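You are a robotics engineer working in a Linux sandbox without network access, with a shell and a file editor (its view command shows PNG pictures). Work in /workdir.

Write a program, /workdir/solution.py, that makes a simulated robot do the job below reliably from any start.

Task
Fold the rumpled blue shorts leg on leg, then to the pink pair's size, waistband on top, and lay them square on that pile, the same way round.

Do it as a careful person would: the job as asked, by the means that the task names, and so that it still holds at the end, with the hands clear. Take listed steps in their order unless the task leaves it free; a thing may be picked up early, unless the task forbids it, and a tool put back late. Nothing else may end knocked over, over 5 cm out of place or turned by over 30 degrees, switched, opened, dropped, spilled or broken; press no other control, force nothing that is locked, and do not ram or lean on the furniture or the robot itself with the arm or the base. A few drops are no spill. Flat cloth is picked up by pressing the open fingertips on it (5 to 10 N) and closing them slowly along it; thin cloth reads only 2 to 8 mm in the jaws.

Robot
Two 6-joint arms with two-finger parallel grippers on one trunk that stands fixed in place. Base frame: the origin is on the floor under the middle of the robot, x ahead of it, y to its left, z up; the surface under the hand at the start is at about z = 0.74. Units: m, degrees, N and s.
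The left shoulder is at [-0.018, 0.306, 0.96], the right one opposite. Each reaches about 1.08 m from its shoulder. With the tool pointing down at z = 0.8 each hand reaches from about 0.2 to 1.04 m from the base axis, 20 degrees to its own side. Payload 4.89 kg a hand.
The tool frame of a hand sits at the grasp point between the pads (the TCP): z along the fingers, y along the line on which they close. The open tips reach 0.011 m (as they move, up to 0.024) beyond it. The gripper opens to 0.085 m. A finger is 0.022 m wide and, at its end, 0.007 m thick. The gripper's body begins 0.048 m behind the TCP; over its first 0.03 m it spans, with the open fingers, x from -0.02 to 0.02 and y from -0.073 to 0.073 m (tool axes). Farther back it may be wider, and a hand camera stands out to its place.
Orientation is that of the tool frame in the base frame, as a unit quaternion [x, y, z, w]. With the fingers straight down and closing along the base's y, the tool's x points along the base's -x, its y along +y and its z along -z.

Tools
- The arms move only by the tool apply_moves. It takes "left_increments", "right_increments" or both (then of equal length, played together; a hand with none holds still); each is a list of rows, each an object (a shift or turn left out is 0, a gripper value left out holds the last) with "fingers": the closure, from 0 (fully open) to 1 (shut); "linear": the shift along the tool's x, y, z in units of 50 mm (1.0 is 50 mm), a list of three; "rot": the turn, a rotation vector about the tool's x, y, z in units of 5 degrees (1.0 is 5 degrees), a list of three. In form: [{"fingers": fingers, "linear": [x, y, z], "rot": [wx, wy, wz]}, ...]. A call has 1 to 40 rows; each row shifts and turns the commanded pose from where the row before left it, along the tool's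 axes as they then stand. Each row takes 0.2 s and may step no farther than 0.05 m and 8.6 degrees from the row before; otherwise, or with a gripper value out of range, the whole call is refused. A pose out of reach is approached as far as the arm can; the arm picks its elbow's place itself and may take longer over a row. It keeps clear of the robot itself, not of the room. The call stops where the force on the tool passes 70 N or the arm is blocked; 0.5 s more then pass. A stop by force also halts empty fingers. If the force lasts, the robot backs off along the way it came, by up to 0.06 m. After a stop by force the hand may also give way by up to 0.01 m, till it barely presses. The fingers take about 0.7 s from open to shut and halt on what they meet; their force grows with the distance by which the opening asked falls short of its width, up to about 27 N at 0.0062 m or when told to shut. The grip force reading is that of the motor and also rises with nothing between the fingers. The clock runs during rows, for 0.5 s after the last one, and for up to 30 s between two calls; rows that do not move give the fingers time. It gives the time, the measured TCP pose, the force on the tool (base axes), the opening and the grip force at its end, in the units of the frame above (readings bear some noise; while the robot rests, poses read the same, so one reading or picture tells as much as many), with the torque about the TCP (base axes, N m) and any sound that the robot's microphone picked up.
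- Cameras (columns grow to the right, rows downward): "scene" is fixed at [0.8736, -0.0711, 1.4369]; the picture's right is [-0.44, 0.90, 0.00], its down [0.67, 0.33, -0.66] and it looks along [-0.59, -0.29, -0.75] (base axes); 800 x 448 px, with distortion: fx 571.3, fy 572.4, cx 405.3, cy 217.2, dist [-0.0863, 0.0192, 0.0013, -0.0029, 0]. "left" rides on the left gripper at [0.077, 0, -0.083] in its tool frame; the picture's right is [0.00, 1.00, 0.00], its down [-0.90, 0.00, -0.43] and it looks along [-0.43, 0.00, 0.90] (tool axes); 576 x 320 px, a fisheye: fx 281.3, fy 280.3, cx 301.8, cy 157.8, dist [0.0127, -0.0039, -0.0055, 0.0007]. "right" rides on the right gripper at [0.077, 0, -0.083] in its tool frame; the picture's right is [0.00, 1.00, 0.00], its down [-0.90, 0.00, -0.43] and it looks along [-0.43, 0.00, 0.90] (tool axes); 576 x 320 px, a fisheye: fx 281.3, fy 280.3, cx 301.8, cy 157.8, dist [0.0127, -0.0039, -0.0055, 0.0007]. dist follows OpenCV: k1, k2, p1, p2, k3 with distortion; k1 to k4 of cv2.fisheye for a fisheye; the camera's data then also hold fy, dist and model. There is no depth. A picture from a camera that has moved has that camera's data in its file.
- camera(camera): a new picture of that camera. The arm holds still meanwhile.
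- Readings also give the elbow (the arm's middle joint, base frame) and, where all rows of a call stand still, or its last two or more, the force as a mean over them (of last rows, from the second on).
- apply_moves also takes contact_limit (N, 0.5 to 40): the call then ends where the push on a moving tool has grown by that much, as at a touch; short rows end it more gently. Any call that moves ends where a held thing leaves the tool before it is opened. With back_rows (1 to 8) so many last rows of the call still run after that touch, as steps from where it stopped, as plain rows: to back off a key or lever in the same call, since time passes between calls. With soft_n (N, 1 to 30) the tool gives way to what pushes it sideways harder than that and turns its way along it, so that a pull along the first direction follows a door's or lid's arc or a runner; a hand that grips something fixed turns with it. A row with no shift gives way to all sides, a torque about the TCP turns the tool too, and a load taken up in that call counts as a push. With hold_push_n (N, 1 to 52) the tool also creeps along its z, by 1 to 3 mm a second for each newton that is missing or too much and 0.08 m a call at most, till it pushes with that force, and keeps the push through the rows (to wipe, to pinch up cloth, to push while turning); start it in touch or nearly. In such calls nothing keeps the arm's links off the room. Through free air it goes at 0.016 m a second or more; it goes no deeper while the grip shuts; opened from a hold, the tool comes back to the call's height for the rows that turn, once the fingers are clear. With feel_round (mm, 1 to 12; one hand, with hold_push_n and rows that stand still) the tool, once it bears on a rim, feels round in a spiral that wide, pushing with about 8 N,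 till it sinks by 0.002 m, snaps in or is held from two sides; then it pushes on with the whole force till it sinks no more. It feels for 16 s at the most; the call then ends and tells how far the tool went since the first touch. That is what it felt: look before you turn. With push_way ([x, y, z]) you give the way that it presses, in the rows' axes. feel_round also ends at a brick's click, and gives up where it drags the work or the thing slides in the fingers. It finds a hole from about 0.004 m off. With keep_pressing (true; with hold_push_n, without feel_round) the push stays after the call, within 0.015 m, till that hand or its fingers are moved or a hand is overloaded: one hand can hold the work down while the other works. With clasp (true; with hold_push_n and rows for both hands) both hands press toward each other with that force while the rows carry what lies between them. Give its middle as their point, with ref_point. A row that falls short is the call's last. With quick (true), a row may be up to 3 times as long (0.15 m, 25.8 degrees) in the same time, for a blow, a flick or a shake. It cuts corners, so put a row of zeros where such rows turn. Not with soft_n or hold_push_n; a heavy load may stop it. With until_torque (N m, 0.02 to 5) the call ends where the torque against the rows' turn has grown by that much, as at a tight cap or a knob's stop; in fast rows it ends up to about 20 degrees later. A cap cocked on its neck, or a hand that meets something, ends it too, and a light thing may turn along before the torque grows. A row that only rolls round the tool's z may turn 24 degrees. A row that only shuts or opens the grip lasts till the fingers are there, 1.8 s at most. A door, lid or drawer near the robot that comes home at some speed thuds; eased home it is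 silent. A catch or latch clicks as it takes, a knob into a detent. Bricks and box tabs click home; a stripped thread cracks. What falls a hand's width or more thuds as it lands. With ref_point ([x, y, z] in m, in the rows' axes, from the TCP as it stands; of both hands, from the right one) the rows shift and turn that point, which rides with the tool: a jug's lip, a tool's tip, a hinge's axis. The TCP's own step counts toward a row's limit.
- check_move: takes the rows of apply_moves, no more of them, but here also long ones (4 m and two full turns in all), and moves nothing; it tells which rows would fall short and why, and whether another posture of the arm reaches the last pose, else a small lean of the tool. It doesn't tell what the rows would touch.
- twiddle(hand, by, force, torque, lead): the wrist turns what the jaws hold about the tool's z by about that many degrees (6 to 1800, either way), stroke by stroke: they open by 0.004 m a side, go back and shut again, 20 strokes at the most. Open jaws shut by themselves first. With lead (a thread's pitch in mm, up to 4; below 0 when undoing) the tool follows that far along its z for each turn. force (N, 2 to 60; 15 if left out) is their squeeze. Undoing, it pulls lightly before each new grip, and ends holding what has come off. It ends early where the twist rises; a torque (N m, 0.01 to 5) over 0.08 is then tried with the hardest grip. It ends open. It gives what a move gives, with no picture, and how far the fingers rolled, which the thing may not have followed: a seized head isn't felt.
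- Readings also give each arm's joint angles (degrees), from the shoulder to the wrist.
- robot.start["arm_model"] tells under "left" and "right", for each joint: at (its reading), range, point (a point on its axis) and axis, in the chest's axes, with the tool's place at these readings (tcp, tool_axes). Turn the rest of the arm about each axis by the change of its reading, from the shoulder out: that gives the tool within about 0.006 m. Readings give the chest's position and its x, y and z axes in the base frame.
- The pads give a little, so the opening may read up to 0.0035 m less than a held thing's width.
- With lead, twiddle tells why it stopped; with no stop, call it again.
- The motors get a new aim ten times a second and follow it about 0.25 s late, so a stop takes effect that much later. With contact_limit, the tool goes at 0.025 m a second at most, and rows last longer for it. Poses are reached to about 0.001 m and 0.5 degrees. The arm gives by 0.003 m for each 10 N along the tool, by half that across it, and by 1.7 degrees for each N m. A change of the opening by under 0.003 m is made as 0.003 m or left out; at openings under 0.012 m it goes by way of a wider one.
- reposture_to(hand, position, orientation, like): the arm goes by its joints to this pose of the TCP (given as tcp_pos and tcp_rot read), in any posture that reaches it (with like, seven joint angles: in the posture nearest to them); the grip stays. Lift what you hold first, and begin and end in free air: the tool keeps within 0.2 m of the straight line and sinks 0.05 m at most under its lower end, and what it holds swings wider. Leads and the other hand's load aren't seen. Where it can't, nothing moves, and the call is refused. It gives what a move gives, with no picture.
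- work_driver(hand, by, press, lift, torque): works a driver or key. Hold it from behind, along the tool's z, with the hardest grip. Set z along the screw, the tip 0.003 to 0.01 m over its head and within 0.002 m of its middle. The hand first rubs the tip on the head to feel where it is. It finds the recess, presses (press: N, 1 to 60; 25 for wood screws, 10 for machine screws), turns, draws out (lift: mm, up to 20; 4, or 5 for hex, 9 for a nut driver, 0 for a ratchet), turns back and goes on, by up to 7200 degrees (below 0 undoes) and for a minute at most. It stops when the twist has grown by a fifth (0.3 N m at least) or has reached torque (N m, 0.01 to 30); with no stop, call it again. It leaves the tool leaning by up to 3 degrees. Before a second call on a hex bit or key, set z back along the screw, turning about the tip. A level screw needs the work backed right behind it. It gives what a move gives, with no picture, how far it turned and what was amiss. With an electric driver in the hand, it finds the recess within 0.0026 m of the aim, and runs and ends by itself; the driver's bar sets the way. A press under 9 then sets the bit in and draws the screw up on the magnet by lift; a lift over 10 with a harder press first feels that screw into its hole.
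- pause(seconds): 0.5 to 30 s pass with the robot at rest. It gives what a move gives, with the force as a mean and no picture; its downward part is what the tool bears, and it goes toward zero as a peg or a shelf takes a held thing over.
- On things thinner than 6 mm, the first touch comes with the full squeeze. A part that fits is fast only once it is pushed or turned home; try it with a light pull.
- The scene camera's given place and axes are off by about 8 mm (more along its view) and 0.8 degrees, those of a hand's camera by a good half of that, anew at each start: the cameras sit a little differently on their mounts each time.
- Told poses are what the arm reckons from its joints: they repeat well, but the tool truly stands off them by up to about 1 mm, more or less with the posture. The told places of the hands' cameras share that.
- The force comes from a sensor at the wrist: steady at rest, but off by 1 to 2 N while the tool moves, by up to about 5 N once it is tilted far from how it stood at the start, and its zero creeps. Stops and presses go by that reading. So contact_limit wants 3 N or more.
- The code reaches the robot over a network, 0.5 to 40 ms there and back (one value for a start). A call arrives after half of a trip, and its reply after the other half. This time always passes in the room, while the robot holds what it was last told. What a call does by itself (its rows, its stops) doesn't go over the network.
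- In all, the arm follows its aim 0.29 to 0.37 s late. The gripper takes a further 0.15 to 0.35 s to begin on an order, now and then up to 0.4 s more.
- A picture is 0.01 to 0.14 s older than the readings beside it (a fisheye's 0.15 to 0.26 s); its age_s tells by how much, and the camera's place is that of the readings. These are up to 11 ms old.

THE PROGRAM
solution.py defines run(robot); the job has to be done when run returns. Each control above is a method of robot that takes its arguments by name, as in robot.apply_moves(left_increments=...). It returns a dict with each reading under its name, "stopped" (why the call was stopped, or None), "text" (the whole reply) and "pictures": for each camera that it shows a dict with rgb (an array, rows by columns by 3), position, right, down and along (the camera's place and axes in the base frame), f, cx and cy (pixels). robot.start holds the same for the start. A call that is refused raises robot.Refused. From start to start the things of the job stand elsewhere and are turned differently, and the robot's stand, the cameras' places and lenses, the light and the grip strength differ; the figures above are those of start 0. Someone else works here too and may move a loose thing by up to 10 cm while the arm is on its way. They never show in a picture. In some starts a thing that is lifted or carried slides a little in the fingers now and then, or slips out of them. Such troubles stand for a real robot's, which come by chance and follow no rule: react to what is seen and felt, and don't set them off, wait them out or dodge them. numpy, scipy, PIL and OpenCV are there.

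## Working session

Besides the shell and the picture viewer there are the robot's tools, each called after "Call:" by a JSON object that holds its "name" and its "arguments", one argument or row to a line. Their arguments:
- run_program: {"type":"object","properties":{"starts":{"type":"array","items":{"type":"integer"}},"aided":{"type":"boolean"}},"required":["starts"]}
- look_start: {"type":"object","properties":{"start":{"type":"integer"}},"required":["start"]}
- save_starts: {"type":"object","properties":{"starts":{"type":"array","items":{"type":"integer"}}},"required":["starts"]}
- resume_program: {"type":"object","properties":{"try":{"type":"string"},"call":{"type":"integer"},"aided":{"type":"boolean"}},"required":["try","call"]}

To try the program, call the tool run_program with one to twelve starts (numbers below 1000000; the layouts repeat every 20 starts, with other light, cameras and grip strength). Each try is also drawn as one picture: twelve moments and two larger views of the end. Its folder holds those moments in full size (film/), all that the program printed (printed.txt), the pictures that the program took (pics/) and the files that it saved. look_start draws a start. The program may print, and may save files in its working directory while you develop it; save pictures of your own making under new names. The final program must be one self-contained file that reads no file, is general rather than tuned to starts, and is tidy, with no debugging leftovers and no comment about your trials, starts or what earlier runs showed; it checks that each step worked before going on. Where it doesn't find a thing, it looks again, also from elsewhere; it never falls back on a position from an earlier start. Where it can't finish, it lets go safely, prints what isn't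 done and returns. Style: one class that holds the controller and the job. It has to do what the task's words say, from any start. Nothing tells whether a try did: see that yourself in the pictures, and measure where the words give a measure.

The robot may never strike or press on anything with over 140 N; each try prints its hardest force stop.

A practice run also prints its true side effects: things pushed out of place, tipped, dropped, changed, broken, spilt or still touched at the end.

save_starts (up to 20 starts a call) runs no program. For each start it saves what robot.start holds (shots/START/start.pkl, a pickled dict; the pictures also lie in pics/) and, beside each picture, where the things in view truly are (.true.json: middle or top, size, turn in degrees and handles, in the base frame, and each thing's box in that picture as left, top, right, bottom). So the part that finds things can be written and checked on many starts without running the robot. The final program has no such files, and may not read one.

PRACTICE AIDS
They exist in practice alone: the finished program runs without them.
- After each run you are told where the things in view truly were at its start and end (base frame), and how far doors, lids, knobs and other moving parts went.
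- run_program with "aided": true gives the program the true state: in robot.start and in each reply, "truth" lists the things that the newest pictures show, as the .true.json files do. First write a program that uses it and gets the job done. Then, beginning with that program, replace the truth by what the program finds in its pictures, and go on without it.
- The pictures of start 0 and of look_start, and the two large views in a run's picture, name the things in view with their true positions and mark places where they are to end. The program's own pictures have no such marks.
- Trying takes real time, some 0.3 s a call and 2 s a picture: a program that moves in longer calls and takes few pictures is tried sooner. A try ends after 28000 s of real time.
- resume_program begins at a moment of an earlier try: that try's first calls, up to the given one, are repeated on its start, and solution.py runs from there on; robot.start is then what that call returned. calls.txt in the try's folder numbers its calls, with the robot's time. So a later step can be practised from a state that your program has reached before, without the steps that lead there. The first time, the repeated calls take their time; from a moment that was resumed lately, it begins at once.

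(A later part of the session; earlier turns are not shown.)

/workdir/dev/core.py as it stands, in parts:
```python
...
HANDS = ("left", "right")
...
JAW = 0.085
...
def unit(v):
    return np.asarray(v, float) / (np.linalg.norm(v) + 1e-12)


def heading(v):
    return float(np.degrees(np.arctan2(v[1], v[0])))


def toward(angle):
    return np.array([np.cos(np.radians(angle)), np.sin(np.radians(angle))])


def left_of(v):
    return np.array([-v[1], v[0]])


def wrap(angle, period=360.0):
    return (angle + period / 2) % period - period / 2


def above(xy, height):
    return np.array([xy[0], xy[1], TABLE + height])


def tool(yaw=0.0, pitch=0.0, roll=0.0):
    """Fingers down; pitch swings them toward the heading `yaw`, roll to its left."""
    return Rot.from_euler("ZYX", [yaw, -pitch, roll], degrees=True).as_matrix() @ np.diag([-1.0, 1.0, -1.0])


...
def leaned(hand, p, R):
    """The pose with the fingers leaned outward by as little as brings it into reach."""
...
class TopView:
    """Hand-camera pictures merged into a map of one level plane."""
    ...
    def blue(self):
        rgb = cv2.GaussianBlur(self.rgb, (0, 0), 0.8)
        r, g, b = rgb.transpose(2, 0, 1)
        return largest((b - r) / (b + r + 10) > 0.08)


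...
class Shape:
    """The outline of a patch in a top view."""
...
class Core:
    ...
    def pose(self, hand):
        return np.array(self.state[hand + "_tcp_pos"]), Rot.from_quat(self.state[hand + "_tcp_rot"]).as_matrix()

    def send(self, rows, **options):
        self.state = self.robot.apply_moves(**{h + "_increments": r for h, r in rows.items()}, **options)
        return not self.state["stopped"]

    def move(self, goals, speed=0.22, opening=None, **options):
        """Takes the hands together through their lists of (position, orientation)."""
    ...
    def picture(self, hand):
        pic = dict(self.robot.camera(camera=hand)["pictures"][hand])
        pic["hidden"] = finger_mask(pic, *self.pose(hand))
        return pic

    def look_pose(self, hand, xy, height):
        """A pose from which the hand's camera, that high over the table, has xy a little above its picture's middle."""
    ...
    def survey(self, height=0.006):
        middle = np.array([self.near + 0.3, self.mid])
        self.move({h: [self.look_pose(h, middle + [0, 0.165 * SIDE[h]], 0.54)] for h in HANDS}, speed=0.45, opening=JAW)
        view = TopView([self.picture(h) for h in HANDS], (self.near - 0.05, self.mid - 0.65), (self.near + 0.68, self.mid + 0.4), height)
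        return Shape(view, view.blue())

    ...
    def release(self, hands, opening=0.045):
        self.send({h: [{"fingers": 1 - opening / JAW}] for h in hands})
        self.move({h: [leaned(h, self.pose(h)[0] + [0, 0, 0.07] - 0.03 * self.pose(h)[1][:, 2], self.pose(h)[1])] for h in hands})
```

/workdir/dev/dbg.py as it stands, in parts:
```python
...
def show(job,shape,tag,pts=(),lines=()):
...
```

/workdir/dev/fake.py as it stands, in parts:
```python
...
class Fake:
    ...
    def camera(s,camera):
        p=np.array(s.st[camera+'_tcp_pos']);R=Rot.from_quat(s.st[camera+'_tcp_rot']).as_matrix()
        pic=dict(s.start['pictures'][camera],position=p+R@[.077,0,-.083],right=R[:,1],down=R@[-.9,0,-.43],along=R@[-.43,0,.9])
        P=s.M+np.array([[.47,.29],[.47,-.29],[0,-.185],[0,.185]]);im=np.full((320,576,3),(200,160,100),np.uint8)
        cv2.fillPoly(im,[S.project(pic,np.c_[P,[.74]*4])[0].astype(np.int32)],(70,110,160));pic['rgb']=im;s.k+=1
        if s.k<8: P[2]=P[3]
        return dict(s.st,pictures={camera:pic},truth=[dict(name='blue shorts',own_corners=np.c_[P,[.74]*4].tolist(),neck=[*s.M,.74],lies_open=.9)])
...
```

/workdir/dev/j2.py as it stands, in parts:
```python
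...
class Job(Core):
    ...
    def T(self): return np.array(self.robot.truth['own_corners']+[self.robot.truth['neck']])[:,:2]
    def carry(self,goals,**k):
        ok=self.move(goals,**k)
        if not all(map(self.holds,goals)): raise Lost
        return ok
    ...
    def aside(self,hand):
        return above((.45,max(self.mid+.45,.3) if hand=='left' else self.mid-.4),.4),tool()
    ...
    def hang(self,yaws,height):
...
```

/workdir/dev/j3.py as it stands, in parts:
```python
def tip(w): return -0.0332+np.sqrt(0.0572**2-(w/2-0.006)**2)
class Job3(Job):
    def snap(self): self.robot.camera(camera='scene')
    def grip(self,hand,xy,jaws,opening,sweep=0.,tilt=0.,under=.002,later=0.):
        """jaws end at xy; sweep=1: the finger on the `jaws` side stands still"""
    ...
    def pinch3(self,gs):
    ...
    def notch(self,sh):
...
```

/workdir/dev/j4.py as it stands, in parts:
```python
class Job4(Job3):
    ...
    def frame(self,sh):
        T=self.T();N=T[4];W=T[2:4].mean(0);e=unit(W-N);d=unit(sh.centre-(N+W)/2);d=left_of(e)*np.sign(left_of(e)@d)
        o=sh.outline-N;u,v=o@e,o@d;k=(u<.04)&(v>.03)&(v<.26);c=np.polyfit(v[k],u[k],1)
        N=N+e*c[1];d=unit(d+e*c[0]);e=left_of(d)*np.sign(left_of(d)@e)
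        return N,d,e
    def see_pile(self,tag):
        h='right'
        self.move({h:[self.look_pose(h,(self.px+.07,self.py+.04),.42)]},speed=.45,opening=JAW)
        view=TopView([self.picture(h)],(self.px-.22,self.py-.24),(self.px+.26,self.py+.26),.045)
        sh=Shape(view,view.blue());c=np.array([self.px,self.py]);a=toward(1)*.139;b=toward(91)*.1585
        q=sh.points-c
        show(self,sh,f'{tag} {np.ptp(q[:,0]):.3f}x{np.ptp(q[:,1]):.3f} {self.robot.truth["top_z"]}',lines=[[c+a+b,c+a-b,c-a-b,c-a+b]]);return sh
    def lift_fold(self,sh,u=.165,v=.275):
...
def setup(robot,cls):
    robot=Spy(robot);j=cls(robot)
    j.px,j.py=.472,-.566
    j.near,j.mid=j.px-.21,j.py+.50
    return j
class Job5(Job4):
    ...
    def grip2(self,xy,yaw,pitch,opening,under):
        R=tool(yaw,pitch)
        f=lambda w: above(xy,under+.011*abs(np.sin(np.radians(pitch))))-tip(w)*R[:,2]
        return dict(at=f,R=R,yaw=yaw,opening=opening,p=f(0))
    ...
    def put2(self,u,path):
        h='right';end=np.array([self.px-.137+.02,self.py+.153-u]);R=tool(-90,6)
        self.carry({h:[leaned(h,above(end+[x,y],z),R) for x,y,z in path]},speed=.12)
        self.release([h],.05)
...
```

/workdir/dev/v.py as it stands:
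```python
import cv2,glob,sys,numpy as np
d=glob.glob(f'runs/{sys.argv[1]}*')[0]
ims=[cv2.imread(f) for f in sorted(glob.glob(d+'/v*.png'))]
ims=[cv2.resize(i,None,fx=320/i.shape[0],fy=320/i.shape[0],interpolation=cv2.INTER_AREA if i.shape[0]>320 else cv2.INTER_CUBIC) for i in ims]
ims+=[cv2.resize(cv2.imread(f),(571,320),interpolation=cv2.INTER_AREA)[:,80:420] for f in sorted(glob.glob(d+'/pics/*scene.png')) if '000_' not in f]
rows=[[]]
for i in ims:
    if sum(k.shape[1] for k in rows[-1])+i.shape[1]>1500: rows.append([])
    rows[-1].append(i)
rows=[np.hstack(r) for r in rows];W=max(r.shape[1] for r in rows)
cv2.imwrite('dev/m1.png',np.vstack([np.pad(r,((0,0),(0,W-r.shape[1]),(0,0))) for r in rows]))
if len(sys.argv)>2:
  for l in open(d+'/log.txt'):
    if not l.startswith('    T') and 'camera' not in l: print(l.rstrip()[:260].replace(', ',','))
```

View /workdir/dev/m1.png

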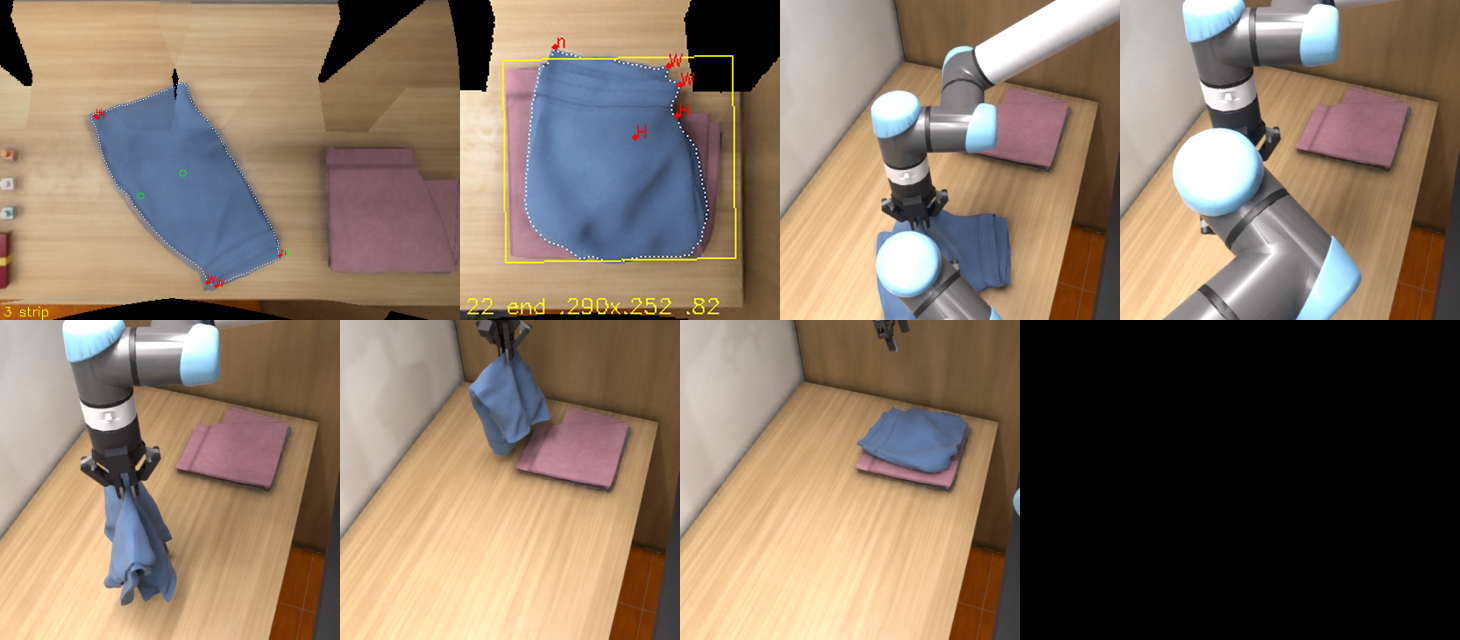

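```bash
cd /workdir
cat >> dev/j4.py <<'E'
class Job6(Job5):
    def m3(self,sh,tilt=16,to=80):
        C,d,I=self.notch(sh);N=self.T()[4];d=unit(C-N);e=left_of(d)
        hh,wh='left','right';turn=to-heading(d)
        src={wh:N+d*.02,hh:C-d*.016}
        gs={h:self.grip(h,src[h],heading(e),.045,later=turn) for h in HANDS}
        self.pinch3(gs)
        c0=(src[wh]+src[hh])/2;w0=np.linalg.norm(src[hh]-src[wh]);t=np.radians(tilt)
        u=toward(to-90);c1=np.array([max(self.near+.25,.58),self.mid-.1])
        def P(c,z,k=1,t=t):
            zc=z-w0*np.sin(t);a=toward(heading(d)+turn*k)*w0/2*np.cos(t)
            return {wh:(above(c-a,z),tool(gs[wh]['yaw']+turn*k)),hh:(above(c+a-u*max(.03-zc,0),max(zc,.03)),tool(gs[hh]['yaw']+turn*k))}
        go=lambda seq,**k:self.carry({h:[leaned(h,*q[h]) for q in seq] for h in HANDS},**k)
        D=.3*np.cos(t)+.43*np.sin(t)+.03;a=c1-u*D/2
        go([P(c0,.2,0),P(c0,.33,.1),P(c0,D,.3),P(c0*.5+a*.5,D+.03,.65),P(a,D+.03)],speed=.18);self.snap()
        z1=.03+w0*np.sin(t)
        go([P(a+u*.12,D-.09),P(a+u*(D-z1+.03),z1),P(a+u*D,.03)],speed=.16)
        self.release(HANDS,.045)
    def lift3(self,sh,off=.15,v=.275,skew=5):
        N,d,e=self.frame(sh);m=N+d*v+e*.035
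        e2=toward(heading(e)-skew);q=sh.points-m;k=m+e2*((q[np.abs(q@left_of(e2))<.01]@e2).max()-.03)
        show(self,sh,f'strip {sh.area:.3f}',[m,N,k]);a=-90+wrap(heading(e2)+90)
        gs={'left':self.grip2(m,a,8,.065,.004),'right':self.grip2(k,a+180,0,.065,.004)}
        self.pinch3(gs)
        c0=(m+k)/2;w0=np.linalg.norm(m-k);end=np.array([self.px-.117,self.py+.153+off-.035-w0/2]);top=end+[.29,0]
        def P(c,z,t=1,w=w0+.005):
            b=a+(-90-a)*t
            return {'left':(above(c-toward(b)*w/2,z),tool(b,8)),'right':(above(c+toward(b)*w/2,z),tool(b+180))}
        go=lambda seq,**k:self.carry({h:[leaned(h,*q[h]) for q in seq] for h in HANDS},**k)
        go([P(c0,.15,0),P(c0,.3,0),P(c0,.34,.3),P(c0*.7+top*.3,.35,.6),P(c0*.3+top*.7,.35,.9),P(top,.35)],speed=.16);self.snap()
        go([P(end+[.27,0],.31),P(end+[.14,0],.18),P(end,.07)],speed=.12)
        self.release(HANDS,.05)
    def see_pile(self,tag,off=0.):
        h='right'
        self.move({h:[self.look_pose(h,(self.px+.03,self.py+.04+off),.48)],'left':[self.aside('left')]},speed=.45,opening=JAW)
        view=TopView([self.picture(h)],(self.px-.22,self.py-.22),(self.px+.22,self.py+.22+off),.04)
        sh=Shape(view,view.blue());c=np.array([self.px,self.py]);a=toward(1)*.139;b=toward(91)*.1585
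        q=sh.points-c
        show(self,sh,f'{tag} {np.ptp(q[:,0]):.3f}x{np.ptp(q[:,1]):.3f} {self.robot.truth["top_z"]}'.replace('0.','.'),lines=[[c+a+b,c+a-b,c-a-b,c-a+b]]);return sh
E
cat > dev/e10.py <<'E'
def run(robot):
    j=setup(robot,Job6)
    j.m3(j.survey());j.lift3(j.survey());j.see_pile('end',.15);j.snap()
E
cat dev/core.py dev/dbg.py dev/j2.py dev/j3.py dev/j4.py dev/e10.py > solution.py && python3 -c "import solution"
```

```text
(no output)
```

Call:
{"name": "resume_program", "arguments": {
  "try": "010_start2",
  "call": 69,
  "aided": true
}}

```text
start 2: the program ran to its end; ended at 178 s after 26 calls; force stops 0; side effects: none; picture: runs/019_start2/film.png
truly, at the start (base frame, m): blue shorts middle [0.498, -0.071, 0.762], its own corners (two of the hem, then the upper outer ends) [[0.49, -0.089, 0.741], [0.55, 0.008, 0.741], [0.418, -0.067, 0.778], [0.595, -0.037, 0.741]], the middle of its top edge [0.542, -0.026, 0.741], 28% lying open; white miniature middle [0.519, 0.307, 0.768], turned -84.0 degrees; orange miniature middle [0.583, 0.307, 0.768], turned -95.0 degrees; teal miniature middle [0.455, 0.307, 0.768], turned -86.0 degrees; folded pink shorts middle [0.472, -0.566, 0.764], turned -89.0 degrees; red miniature middle [0.519, 0.371, 0.768], turned -89.0 degrees; blue miniature middle [0.583, 0.371, 0.768], turned -87.0 degrees; purple miniature middle [0.455, 0.371, 0.768], turned -91.0 degrees; folded grey shorts middle [0.454, -0.58, 0.748], turned -91.0 degrees; ribboned lid middle [0.352, 0.37, 0.769], turned 0.0 degrees; pink miniature middle [0.519, 0.435, 0.768], turned -94.0 degrees; green miniature middle [0.583, 0.435, 0.768], turned -92.0 degrees; yellow miniature middle [0.455, 0.435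, 0.768], turned -96.0 degrees
truly, at the end (base frame, m): blue shorts middle [0.441, -0.385, 0.767], its own corners (two of the hem, then the upper outer ends) [[0.473, -0.546, 0.786], [0.485, -0.516, 0.777], [0.595, -0.407, 0.808], [0.617, -0.412, 0.779]], the middle of its top edge [0.61, -0.259, 0.748], 31% lying open; purple miniature middle [0.455, 0.371, 0.768], turned -91.0 degrees; ribboned lid middle [0.352, 0.37, 0.769], turned 0.0 degrees; yellow miniature middle [0.455, 0.435, 0.768], turned -96.0 degrees; red miniature middle [0.519, 0.371, 0.768], turned -89.0 degrees; teal miniature middle [0.455, 0.307, 0.768], turned -86.0 degrees; pink miniature middle [0.519, 0.435, 0.768], turned -94.0 degrees; white miniature middle [0.519, 0.307, 0.768], turned -84.0 degrees; folded pink shorts middle [0.472, -0.566, 0.764], turned -89.0 degrees; blue miniature middle [0.583, 0.371, 0.768], turned -87.0 degrees; green miniature middle [0.583, 0.435, 0.768], turned -92.0 degrees; orange miniature middle [0.583, 0.307, 0.768], turned -95.0 degrees; folded grey shorts middle [0.454, -0.58, 0.748], turned -91.0 degrees
```

```bash
cd /workdir && python3 dev/v.py 019 l | tail -16
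```

```text
[5 t=123.4 r=7] left=3 right=3 | l [0.602,-0.04,0.764] F[-0.4,-0.2,4.3] w45.2 g1 | r [0.35,-0.046,0.765] F[-0.6,0.0,3.6] w45.2 g1
[6 t=133.1 r=47] left=16 right=16 | l [0.602,-0.04,0.785] F[-0.2,-0.4,0.3] w5.1 g4 | r [0.351,-0.046,0.786] F[0.2,-0.1,-0.6] w4.7 g4
[7 t=134.5 r=54] left=2 right=2 | l [0.602,-0.04,0.785] F[0.3,-0.5,0.4] w3.5 g24 | r [0.351,-0.046,0.786] F[0.2,0.1,-0.4] w3.5 g24
[8 t=139.3 r=79] left=21 right=21 | l [0.385,-0.011,1.137] F[0.2,-0.8,-1.0] w3.5 g24 | r [0.343,-0.248,1.206] F[0.0,1.3,-1.2] w3.1 g24
[10 t=144.2 r=106] left=21 right=21 | l [0.749,-0.072,0.774] F[-1.3,-1.5,9.4] w3.9 g24 | r [0.775,-0.321,0.772] F[-1.9,2.1,2.6] w3.1 g24
[11 t=146.4 r=116] left=1 right=1 | l [0.75,-0.072,0.776] F[0.0,-0.8,0.4] w44.9 g0 | r [0.775,-0.322,0.771] F[-0.6,0.4,0.7] w44.9 g0
[12 t=147.6 r=120] left=3 right=3 | l [0.748,-0.072,0.87] F[-0.3,-0.4,0.0] w44.9 g0 | r [0.775,-0.322,0.87] F[0.1,0.6,-0.4] w44.9 g0
[13 t=149.4 r=122] left=6 right=6 quick=True | l [0.578,0.1,1.176] F[0.4,-0.2,-0.4] w84.6 g0 | r [0.578,-0.229,1.175] F[-0.3,0.7,0.5] w84.6 g0
[16 t=152.8 r=128] left=13 right=13 quick=True | l [0.721,-0.068,0.791] F[-0.9,-0.5,1.1] w65.1 g0 | r [0.506,-0.074,0.794] F[0.2,0.4,0.3] w65.1 g0
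[17 t=154.2 r=134] left=4 right=4 | l [0.724,-0.07,0.764] F[-1.0,0.2,3.7] w65.1 g0 | r [0.508,-0.075,0.762] F[0.1,-0.1,4.3] w65.1 g1
[18 t=159.8 r=170] left=19 right=19 | l [0.724,-0.071,0.788] F[-0.4,-0.7,-1.0] w7.0 g20 | r [0.508,-0.075,0.787] F[-0.3,0.2,-0.5] w10.9 g24
[19 t=166.9 r=203] left=28 right=28 | l [0.644,-0.293,1.09] F[1.6,0.0,-0.2] w6.2 g18 | r [0.645,-0.513,1.092] F[-0.6,0.9,-0.6] w7.0 g16
[21 t=171.3 r=225] left=18 right=18 | l [0.354,-0.298,0.811] F[1.0,0.6,0.3] w6.2 g17 | r [0.356,-0.514,0.811] F[1.8,0.8,2.0] w7.4 g17
[22 t=173.5 r=233] left=1 right=1 | l [0.354,-0.298,0.811] F[0.4,0.7,0.8] w49.9 g0 | r [0.356,-0.514,0.81] F[0.0,0.0,0.5] w49.5 g0
[23 t=174.7 r=237] left=3 right=3 | l [0.354,-0.294,0.911] F[0.5,0.2,0.2] w49.9 g0 | r [0.355,-0.514,0.91] F[-0.5,0.2,-0.4] w49.5 g0
[24 t=178.0 r=239] right=9 left=9 quick=True | l [0.446,0.384,1.14] F[-0.2,-0.7,0.2] w85.0 g0 | r [0.52,-0.377,1.115] F[0.6,0.8,0.2] w85.0 g0
```

View /workdir/dev/m1.png

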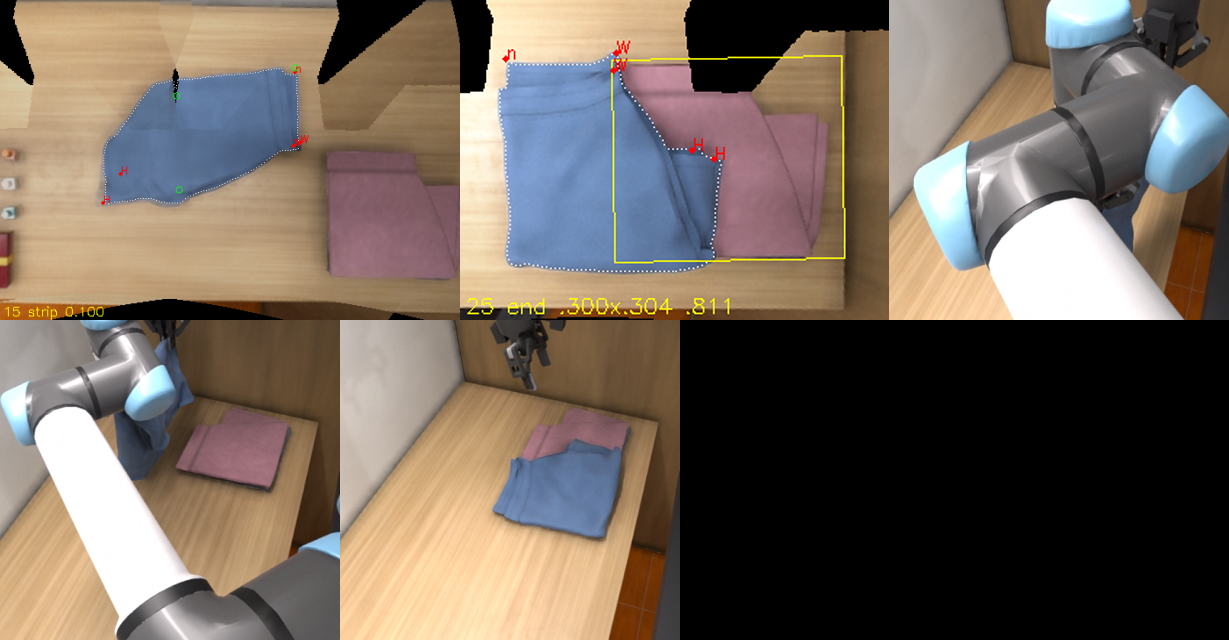

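```bash
cd /workdir
cat >> dev/j4.py <<'E'
    def touch(self,xy,z,R,opening,press):
        h='right';p=above(xy,z)-tip(opening)*R[:,2]
        self.move({h:[(p+[0,0,.07],R)]},speed=.4,opening=opening);self.move({h:[(p+[0,0,.012],R),(p+[0,0,.004],R)]},speed=.12)
        self.send({h:[{}]*5},hold_push_n=press,push_way=(R.T@[0,0,-1]).tolist())
    def slide(self,xy,z,by,opening=.07,press=5,pitch=15):
        h='right';R=tool(-90,pitch);self.touch(xy,z,R,opening,press);n=int(np.linalg.norm(by)/.012)+1
        self.send({h:[{'linear':(R.T@[by[0],by[1],0]/n/.05).tolist()}]*n},hold_push_n=press,push_way=(R.T@[0,0,-1]).tolist())
        self.move({h:[(self.pose(h)[0]+[0,0,.08],R)]})
E
cat > dev/e10.py <<'E'
def run(robot):
    j=setup(robot,Job6)
    j.slide((j.px-.035,j.py+.303-.2),.032+.012,(.005,-.15));j.see_pile('slid');j.snap()
    for u in (.03,.1,.17,.23):
        R=tool(-90,15);j.touch((j.px-.105,j.py+.153-u),.032+.014,R,.02,12);j.move({'right':[(j.pose('right')[0]+[0,0,.06],R)]})
    j.see_pile('pat');j.snap()
E
cat dev/core.py dev/dbg.py dev/j2.py dev/j3.py dev/j4.py dev/e10.py > solution.py && python3 -c "import solution"; tail -4 runs/019*/calls.txt
```

```text
92 174.7 s apply_moves
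93 178.0 s apply_moves
94 178.0 s camera
95 178.1 s camera
```

Call:
{"name": "resume_program", "arguments": {
  "try": "019_start2",
  "call": 93,
  "aided": true
}}

```text
start 2: the program ran to its end; ended at 214 s after 27 calls; force stops 0; side effects: none; picture: runs/020_start2/film.png
truly, at the start (base frame, m): blue shorts middle [0.498, -0.071, 0.762], its own corners (two of the hem, then the upper outer ends) [[0.49, -0.089, 0.741], [0.55, 0.008, 0.741], [0.418, -0.067, 0.778], [0.595, -0.037, 0.741]], the middle of its top edge [0.542, -0.026, 0.741], 28% lying open; white miniature middle [0.519, 0.307, 0.768], turned -84.0 degrees; orange miniature middle [0.583, 0.307, 0.768], turned -95.0 degrees; teal miniature middle [0.455, 0.307, 0.768], turned -86.0 degrees; folded pink shorts middle [0.472, -0.566, 0.764], turned -89.0 degrees; red miniature middle [0.519, 0.371, 0.768], turned -89.0 degrees; blue miniature middle [0.583, 0.371, 0.768], turned -87.0 degrees; purple miniature middle [0.455, 0.371, 0.768], turned -91.0 degrees; folded grey shorts middle [0.454, -0.58, 0.748], turned -91.0 degrees; ribboned lid middle [0.352, 0.37, 0.769], turned 0.0 degrees; pink miniature middle [0.519, 0.435, 0.768], turned -94.0 degrees; green miniature middle [0.583, 0.435, 0.768], turned -92.0 degrees; yellow miniature middle [0.455, 0.435, 0.768], turned -96.0 degrees
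truly, at the end (base frame, m): blue shorts middle [0.429, -0.452, 0.775], its own corners (two of the hem, then the upper outer ends) [[0.494, -0.583, 0.78], [0.497, -0.537, 0.774], [0.584, -0.529, 0.781], [0.612, -0.429, 0.778]], the middle of its top edge [0.579, -0.34, 0.773], 30% lying open; folded pink shorts middle [0.472, -0.566, 0.764], turned -89.0 degrees; folded grey shorts middle [0.454, -0.58, 0.748], turned -91.0 degrees; purple miniature middle [0.455, 0.371, 0.768], turned -91.0 degrees; ribboned lid middle [0.352, 0.37, 0.769], turned 0.0 degrees; yellow miniature middle [0.455, 0.435, 0.768], turned -96.0 degrees; red miniature middle [0.519, 0.371, 0.768], turned -89.0 degrees; teal miniature middle [0.455, 0.307, 0.768], turned -86.0 degrees; pink miniature middle [0.519, 0.435, 0.768], turned -94.0 degrees; white miniature middle [0.519, 0.307, 0.768], turned -84.0 degrees; blue miniature middle [0.583, 0.371, 0.768], turned -87.0 degrees; green miniature middle [0.583, 0.435, 0.768], turned -92.0 degrees; orange miniature middle [0.583, 0.307, 0.768], turned -95.0 degrees
```

```bash
cd /workdir && python3 dev/v.py 020 l | head -12
```

```text
[1 t=180.0 r=1] right=6 quick=True | r [0.437,-0.459,0.871] F[0.2,0.2,0.2] w70.6 g0
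[2 t=181.4 r=5] right=4 | r [0.438,-0.459,0.803] F[0.3,-0.5,1.9] w70.6 g0
[3 t=183.0 r=13] right=5 hold_push_n=5 push_way=[0.25881904510252074,0.0,0.9659258262890682] | r [0.438,-0.459,0.802] F[0.4,-0.6,2.7] w70.6 g0
[4 t=186.2 r=33] right=13 hold_push_n=5 push_way=[0.25881904510252074,0.0,0.9659258262890682] | r [0.443,-0.608,0.795] F[-0.1,3.1,0.9] w70.6 g1
[5 t=188.1 r=42] right=2 | r [0.444,-0.608,0.874] F[0.0,-0.1,-0.2] w70.6 g0
[6 t=189.9 r=44] right=6 left=6 quick=True | l [0.45,0.384,1.141] F[-0.5,-0.8,0.0] w85.0 g0 | r [0.52,-0.526,1.116] F[-0.4,0.8,0.2] w85.0 g0
[9 t=192.0 r=48] right=6 quick=True | r [0.367,-0.436,0.88] F[0.5,-0.3,-0.1] w19.9 g0
[10 t=193.4 r=50] right=4 | r [0.367,-0.436,0.813] F[0.4,-0.1,0.1] w19.9 g0
[11 t=195.1 r=58] right=5 hold_push_n=12 push_way=[0.25881904510252074,0.0,0.9659258262890682] | r [0.368,-0.436,0.805] F[-1.4,0.0,11.9] w20.3 g1
[12 t=196.1 r=63] right=2 | r [0.366,-0.436,0.862] F[0.4,-0.7,-0.5] w19.9 g0
[13 t=196.9 r=64] right=1 quick=True | r [0.368,-0.507,0.879] F[-0.1,0.3,-0.3] w19.9 g0
[14 t=198.3 r=67] right=4 | r [0.367,-0.507,0.813] F[-0.5,0.2,0.5] w19.9 g0
```

View /workdir/dev/m1.png

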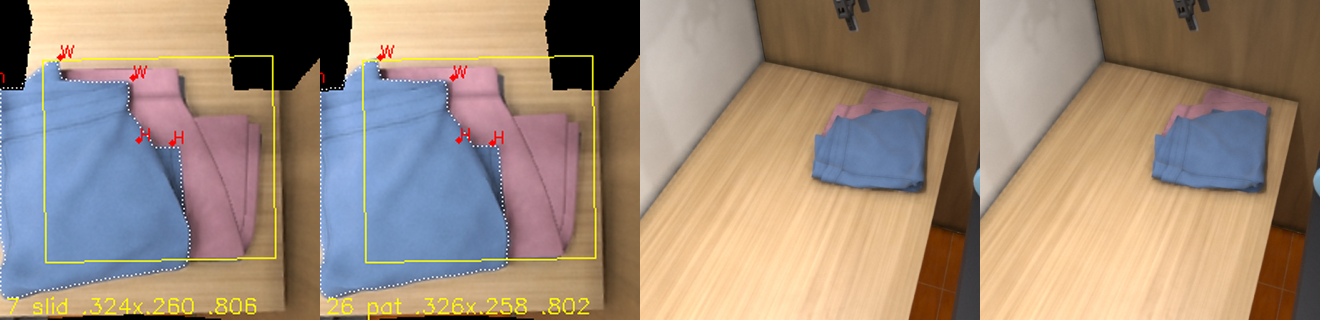

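```bash
cd /workdir
cat >> dev/j4.py <<'E'
    def lift4(self,sh,v=.275,skew=8,stretch=.012):
        N,d,e=self.frame(sh);m=N+d*v+e*.035
        e2=toward(heading(e)-skew);q=sh.points-m;k=m+e2*((q[np.abs(q@left_of(e2))<.01]@e2).max()-.03)
        show(self,sh,f'strip {sh.area:.3f}',[m,N,k]);a=90+wrap(heading(e2)-90)
        gs={'right':self.grip2(m,a,4,.065,.004),'left':self.grip2(k,a-180,4,.065,.004)}
        self.pinch3(gs)
        c0=(m+k)/2;w0=np.linalg.norm(m-k);end=np.array([self.near+.40,self.mid-.03]);top=end-[.29,0]
        def P(c,z,t=1,w=w0+stretch):
            b=a+(90-a)*t
            return {'right':(above(c-toward(b)*w/2,z),tool(b,4)),'left':(above(c+toward(b)*w/2,z),tool(b+180,4))}
        go=lambda seq,**k:self.carry({h:[leaned(h,*q[h]) for q in seq] for h in HANDS},**k)
        go([P(c0,.15,0),P(c0,.3,0),P(top,.32)],speed=.16)
        go([P(end-[.27,0],.28),P(end-[.14,0],.15),P(end,.04)],speed=.12)
        self.release(HANDS,.05)
    def stack4(self,sh,u=.135,deep=.045):
        (cx,cy),sz,a=cv2.minAreaRect(sh.outline.astype(np.float32));a=180+wrap(a-180,90);d=toward(a);e=left_of(d)
        lo=(sh.points@d).min();band=sh.points[np.abs(sh.points@d-lo-.04)<.01];m=band[np.argmax(band@e)]-e*u
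        pts=sh.points[np.abs((sh.points-m)@e)<.012];m=m+d*((pts-m)@d).min()
        h='right';self.move({'left':[self.aside('left')]},speed=.45)
        g=self.grip(h,m+d*deep,a,.065,sweep=1,tilt=6,under=.001,later=-a);self.pinch3({h:g});y=g['yaw'];p=g['p'][:2]
        self.carry({h:[leaned(h,above(p+d*.03,.12),g['R']),leaned(h,above(p+d*.13,.34),g['R'])]},speed=.15);p=p+d*.13
        self.carry({h:[leaned(h,above(p+(np.array([self.px+.16,self.py+.1])-p)*t,.35),tool(y-a*t)) for t in (.33,.66,1)]},speed=.15)
        self.move({'left':[leaned('left',above((self.px-.12,self.py+.3),.27),tool(-40,55))]},speed=.45,opening=JAW);self.robot.camera(camera='left')
        self.move({'left':[self.aside('left')]},speed=.45)
        self.put2(u+.005,[(.29,0,.35),(.28,0,.32),(.14,0,.18),(0,0,.075)])
E
cat > dev/e10.py <<'E'
def run(robot):
    j=setup(robot,Job6)
    j.lift4(j.survey(),v=.265);sh=j.survey(.02);show(j,sh,f'folded {np.ptp(sh.points,axis=0).round(3)}');j.stack4(sh);j.see_pile('end');j.snap()
E
cat dev/core.py dev/dbg.py dev/j2.py dev/j3.py dev/j4.py dev/e10.py > solution.py && python3 -c "import solution"
```

```text
(no output)
```

Call:
{"name": "resume_program", "arguments": {
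  "try": "017_start2",
  "call": 84,
  "aided": true
}}

```text
start 2: the program ran to its end; ended at 211 s after 29 calls; force stops 0; side effects: none; picture: runs/021_start2/film.png
truly, at the start (base frame, m): blue shorts middle [0.498, -0.071, 0.762], its own corners (two of the hem, then the upper outer ends) [[0.49, -0.089, 0.741], [0.55, 0.008, 0.741], [0.418, -0.067, 0.778], [0.595, -0.037, 0.741]], the middle of its top edge [0.542, -0.026, 0.741], 28% lying open; white miniature middle [0.519, 0.307, 0.768], turned -84.0 degrees; orange miniature middle [0.583, 0.307, 0.768], turned -95.0 degrees; teal miniature middle [0.455, 0.307, 0.768], turned -86.0 degrees; folded pink shorts middle [0.472, -0.566, 0.764], turned -89.0 degrees; red miniature middle [0.519, 0.371, 0.768], turned -89.0 degrees; blue miniature middle [0.583, 0.371, 0.768], turned -87.0 degrees; purple miniature middle [0.455, 0.371, 0.768], turned -91.0 degrees; folded grey shorts middle [0.454, -0.58, 0.748], turned -91.0 degrees; ribboned lid middle [0.352, 0.37, 0.769], turned 0.0 degrees; pink miniature middle [0.519, 0.435, 0.768], turned -94.0 degrees; green miniature middle [0.583, 0.435, 0.768], turned -92.0 degrees; yellow miniature middle [0.455, 0.435, 0.768], turned -96.0 degrees
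truly, at the end (base frame, m): blue shorts middle [0.448, -0.553, 0.788], its own corners (two of the hem, then the upper outer ends) [[0.52, -0.649, 0.774], [0.514, -0.585, 0.773], [0.565, -0.638, 0.796], [0.588, -0.631, 0.78]], the middle of its top edge [0.612, -0.465, 0.782], 25% lying open; folded pink shorts middle [0.472, -0.566, 0.764], turned -89.0 degrees; folded grey shorts middle [0.454, -0.58, 0.748], turned -91.0 degrees; purple miniature middle [0.455, 0.371, 0.768], turned -91.0 degrees; ribboned lid middle [0.352, 0.37, 0.769], turned 0.0 degrees; yellow miniature middle [0.455, 0.435, 0.768], turned -96.0 degrees; red miniature middle [0.519, 0.371, 0.768], turned -89.0 degrees; teal miniature middle [0.455, 0.307, 0.768], turned -86.0 degrees; pink miniature middle [0.519, 0.435, 0.768], turned -94.0 degrees; white miniature middle [0.519, 0.307, 0.768], turned -84.0 degrees; blue miniature middle [0.583, 0.371, 0.768], turned -87.0 degrees; green miniature middle [0.583, 0.435, 0.768], turned -92.0 degrees; orange miniature middle [0.583, 0.307, 0.768], turned -95.0 degrees
```

```bash
cd /workdir && cp $(ls runs/021*/pics/*left.png | tail -1) runs/021_start2/v900_hang.png; python3 dev/v.py 021 l | tail -22
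```

```text
[1 t=154.0 r=1] left=5 right=5 quick=True | l [0.576,0.098,1.178] F[-0.1,-0.3,0.0] w84.6 g0 | r [0.578,-0.232,1.174] F[-0.9,0.2,0.1] w84.6 g0
[4 t=156.7 r=5] right=9 left=9 quick=True | l [0.503,0.023,0.793] F[0.4,0.2,0.1] w64.7 g0 | r [0.576,-0.159,0.794] F[-0.6,0.5,1.0] w65.5 g0
[5 t=157.9 r=9] right=3 left=3 | l [0.508,0.021,0.763] F[-0.3,-0.4,3.6] w65.1 g1 | r [0.578,-0.16,0.763] F[-0.1,-0.2,3.8] w65.9 g1
[6 t=164.4 r=48] right=19 left=19 | l [0.507,0.022,0.788] F[-0.4,-0.6,-0.3] w10.1 g22 | r [0.578,-0.16,0.787] F[-0.5,0.6,-0.4] w7.4 g21
[7 t=168.3 r=68] left=16 right=16 | l [0.373,0.005,1.06] F[0.3,-2.9,-0.1] w10.1 g21 | r [0.373,-0.199,1.06] F[0.3,3.2,-1.3] w7.4 g20
[8 t=172.5 r=97] left=18 right=18 | l [0.663,0.006,0.783] F[-0.5,-3.0,2.6] w10.1 g22 | r [0.663,-0.198,0.783] F[-1.2,2.9,2.3] w7.4 g20
[9 t=174.1 r=105] left=1 right=1 | l [0.664,0.006,0.782] F[0.4,-0.8,1.3] w49.9 g0 | r [0.663,-0.199,0.781] F[0.3,0.6,-0.1] w50.3 g0
[10 t=175.3 r=112] left=3 right=3 | l [0.663,0.008,0.882] F[0.4,-0.7,0.2] w49.9 g0 | r [0.663,-0.201,0.882] F[-0.1,0.2,-0.5] w50.3 g0
[11 t=177.1 r=114] left=6 right=6 quick=True | l [0.577,0.1,1.175] F[-0.3,0.1,-1.0] w85.0 g0 | r [0.578,-0.23,1.176] F[-0.3,0.3,0.5] w85.0 g0
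[14 t=178.7 r=117] left=4 quick=True | l [0.45,0.384,1.141] F[0.1,-1.0,0.6] w85.0 g0
[15 t=180.7 r=118] right=7 quick=True | r [0.68,-0.108,0.792] F[-0.2,0.1,1.1] w65.1 g0
[16 t=181.9 r=123] right=3 | r [0.68,-0.109,0.763] F[-0.3,0.0,2.9] w65.5 g1
[17 t=183.4 r=131] right=4 hold_push_n=7 | r [0.68,-0.109,0.762] F[-0.4,-0.3,6.1] w65.9 g3
[18 t=187.9 r=170] right=19 | r [0.647,-0.11,0.782] F[0.2,0.4,-0.4] w7.4 g18
[19 t=191.0 r=186] right=12 | r [0.518,-0.109,1.079] F[0.0,0.0,-2.4] w7.4 g18
[20 t=196.4 r=214] right=24 | r [0.633,-0.465,1.092] F[0.1,0.5,-2.7] w7.4 g18
[21 t=198.6 r=226] left=8 quick=True | l [0.35,-0.265,1.011] F[1.7,-1.7,2.8] w85.0 g0
[23 t=200.8 r=239] left=8 quick=True | l [0.451,0.384,1.137] F[-0.3,-1.3,0.7] w85.0 g0
[24 t=206.1 r=275] right=23 | r [0.355,-0.552,0.814] F[2.1,0.1,1.2] w7.4 g18
[25 t=207.5 r=285] right=1 | r [0.355,-0.551,0.814] F[-0.4,0.4,0.4] w50.3 g0
[26 t=208.7 r=293] right=3 | r [0.354,-0.548,0.914] F[0.1,0.3,-0.4] w50.3 g0
[27 t=210.7 r=295] right=6 left=6 quick=True | l [0.45,0.384,1.14] F[-0.1,-0.3,0.0] w85.0 g0 | r [0.522,-0.527,1.114] F[0.0,0.7,0.6] w85.0 g0
```

View /workdir/dev/m1.png

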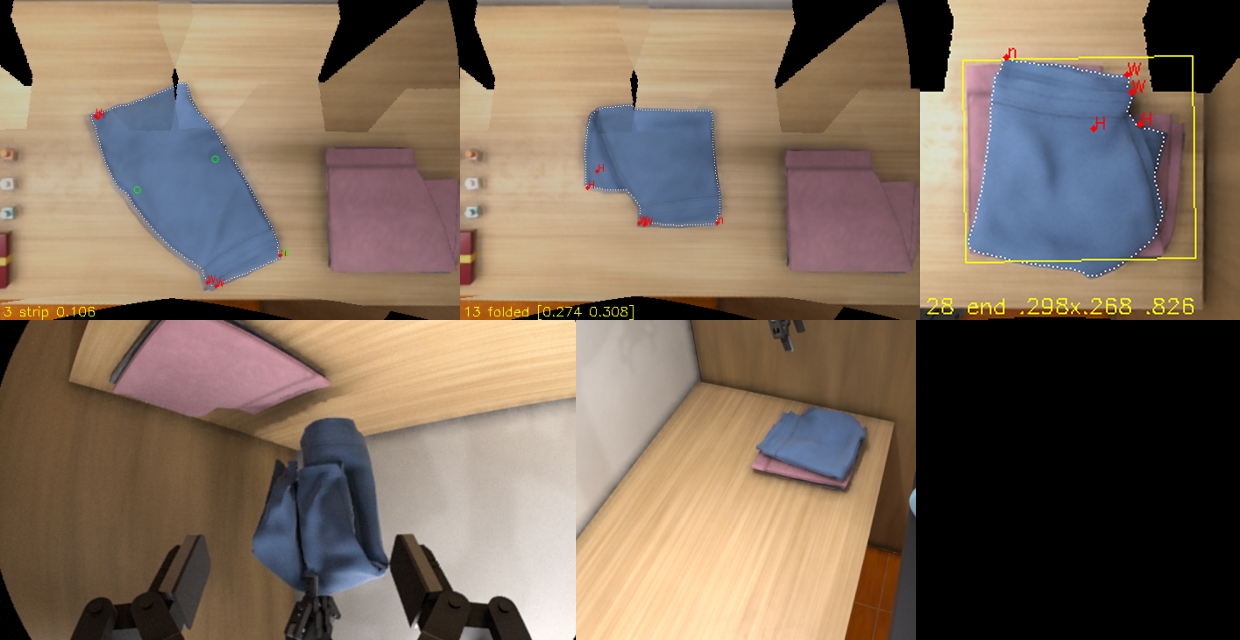

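```bash
cd /workdir
cat >> dev/j4.py <<'E'
    def drag(self,xy,by,opening=.05,under=.036,pitch=15,lift=.015):
        h='right';g=self.grip2(np.array(xy),-90,pitch,opening,under);self.pinch3({h:g});self.snap()
        p=g['p'];b=np.append(by,0)
        self.carry({h:[(p+[0,0,lift],g['R']),(p+b*.9+[0,0,lift],g['R']),(p+b+[0,0,.002],g['R'])]},speed=.08)
        self.release([h],opening)
E
cat > dev/e10.py <<'E'
def run(robot):
    j=setup(robot,Job6)
    j.drag((j.px-.03,j.py+.045),(.005,-.16));j.see_pile('slid');j.snap()
E
cat dev/core.py dev/dbg.py dev/j2.py dev/j3.py dev/j4.py dev/e10.py > solution.py && python3 -c "import solution"
```

```text
(no output)
```

Call:
{"name": "resume_program", "arguments": {
  "try": "019_start2",
  "call": 93,
  "aided": true
}}

```text
start 2: the program ran to its end; ended at 196 s after 10 calls; force stops 0; side effects: none; picture: runs/022_start2/film.png
truly, at the start (base frame, m): blue shorts middle [0.498, -0.071, 0.762], its own corners (two of the hem, then the upper outer ends) [[0.49, -0.089, 0.741], [0.55, 0.008, 0.741], [0.418, -0.067, 0.778], [0.595, -0.037, 0.741]], the middle of its top edge [0.542, -0.026, 0.741], 28% lying open; white miniature middle [0.519, 0.307, 0.768], turned -84.0 degrees; orange miniature middle [0.583, 0.307, 0.768], turned -95.0 degrees; teal miniature middle [0.455, 0.307, 0.768], turned -86.0 degrees; folded pink shorts middle [0.472, -0.566, 0.764], turned -89.0 degrees; red miniature middle [0.519, 0.371, 0.768], turned -89.0 degrees; blue miniature middle [0.583, 0.371, 0.768], turned -87.0 degrees; purple miniature middle [0.455, 0.371, 0.768], turned -91.0 degrees; folded grey shorts middle [0.454, -0.58, 0.748], turned -91.0 degrees; ribboned lid middle [0.352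, 0.37, 0.769], turned 0.0 degrees; pink miniature middle [0.519, 0.435, 0.768], turned -94.0 degrees; green miniature middle [0.583, 0.435, 0.768], turned -92.0 degrees; yellow miniature middle [0.455, 0.435, 0.768], turned -96.0 degrees
truly, at the end (base frame, m): blue shorts middle [0.449, -0.488, 0.777], its own corners (two of the hem, then the upper outer ends) [[0.48, -0.707, 0.778], [0.488, -0.666, 0.775], [0.609, -0.414, 0.809], [0.627, -0.408, 0.77]], the middle of its top edge [0.532, -0.279, 0.747], 33% lying open; folded pink shorts middle [0.472, -0.566, 0.764], turned -89.0 degrees; folded grey shorts middle [0.454, -0.58, 0.748], turned -91.0 degrees; purple miniature middle [0.455, 0.371, 0.768], turned -91.0 degrees; ribboned lid middle [0.352, 0.37, 0.769], turned 0.0 degrees; yellow miniature middle [0.455, 0.435, 0.768], turned -96.0 degrees; red miniature middle [0.519, 0.371, 0.768], turned -89.0 degrees; teal miniature middle [0.455, 0.307, 0.768], turned -86.0 degrees; pink miniature middle [0.519, 0.435, 0.768], turned -94.0 degrees; white miniature middle [0.519, 0.307, 0.768], turned -84.0 degrees; blue miniature middle [0.583, 0.371, 0.768], turned -87.0 degrees; green miniature middle [0.583, 0.435, 0.768], turned -92.0 degrees; orange miniature middle [0.583, 0.307, 0.768], turned -95.0 degrees
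```

```bash
cd /workdir && python3 dev/v.py 022 l | tail -22
```

```text
[1 t=180.9 r=2] right=7 quick=True | r [0.444,-0.514,0.83] F[0.0,-0.1,0.7] w50.3 g0
[2 t=182.1 r=7] right=3 | r [0.442,-0.516,0.801] F[0.5,-0.9,4.9] w50.3 g0
[3 t=188.4 r=40] right=17 | r [0.442,-0.515,0.822] F[-0.1,0.6,-1.4] w6.2 g15
[5 t=191.7 r=62] right=13 | r [0.448,-0.674,0.805] F[0.1,2.8,2.4] w6.2 g16
[6 t=193.3 r=72] right=1 | r [0.448,-0.675,0.803] F[0.0,0.0,0.0] w49.5 g0
[7 t=194.5 r=78] right=3 | r [0.447,-0.667,0.902] F[0.2,-0.2,-0.9] w49.9 g0
[8 t=196.3 r=80] right=6 left=6 quick=True | l [0.45,0.384,1.14] F[-0.8,-0.3,0.1] w85.0 g0 | r [0.522,-0.526,1.115] F[0.1,0.4,0.2] w85.0 g0
```

View /workdir/dev/m1.png

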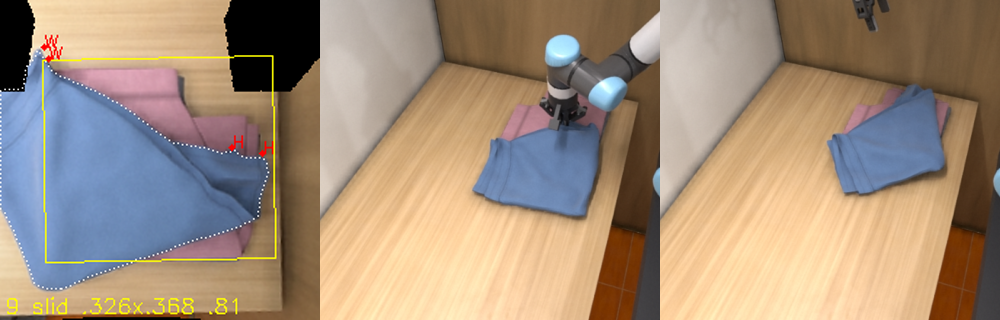

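```bash
cd /workdir
cat > dev/e10.py <<'E'
def run(robot):
    j=setup(robot,Job6);r=j.robot
    j.px,j.py=r.things['folded pink shorts']['centre'][:2];j.near,j.mid=j.px-.21,j.py+.50
    def tell():
        j.snap();print([(r.things[n]['centre'],r.things[n]['yaw']) for n in('folded pink shorts','folded grey shorts')])
    j.move({'left':[j.aside('left')]},speed=.45)
    j.slide((j.px-.005,j.py+.05),.032,(0,.08),opening=.085,press={-.766:8,-.716:16,-.666:30}[j.py],pitch=0);tell()
    h='right';R=tool(-90,25)
    P=lambda y,z:(above((j.px-.009,y),z)-.011*R[:,2],R)
    y=r.things['folded pink shorts']['centre'][1]+.1585+.03
    j.move({h:[P(y,.1),P(y,.012)]});j.move({h:[P(j.py+.1585+.03,.012)]},speed=.05);tell();j.move({h:[P(j.py+.1585+.012,.012)]},speed=.05);j.move({h:[P(y,.1)]});tell()
E
cat dev/core.py dev/dbg.py dev/j2.py dev/j3.py dev/j4.py dev/e10.py > solution.py && python3 -c "import solution"
```

```text
(no output)
```

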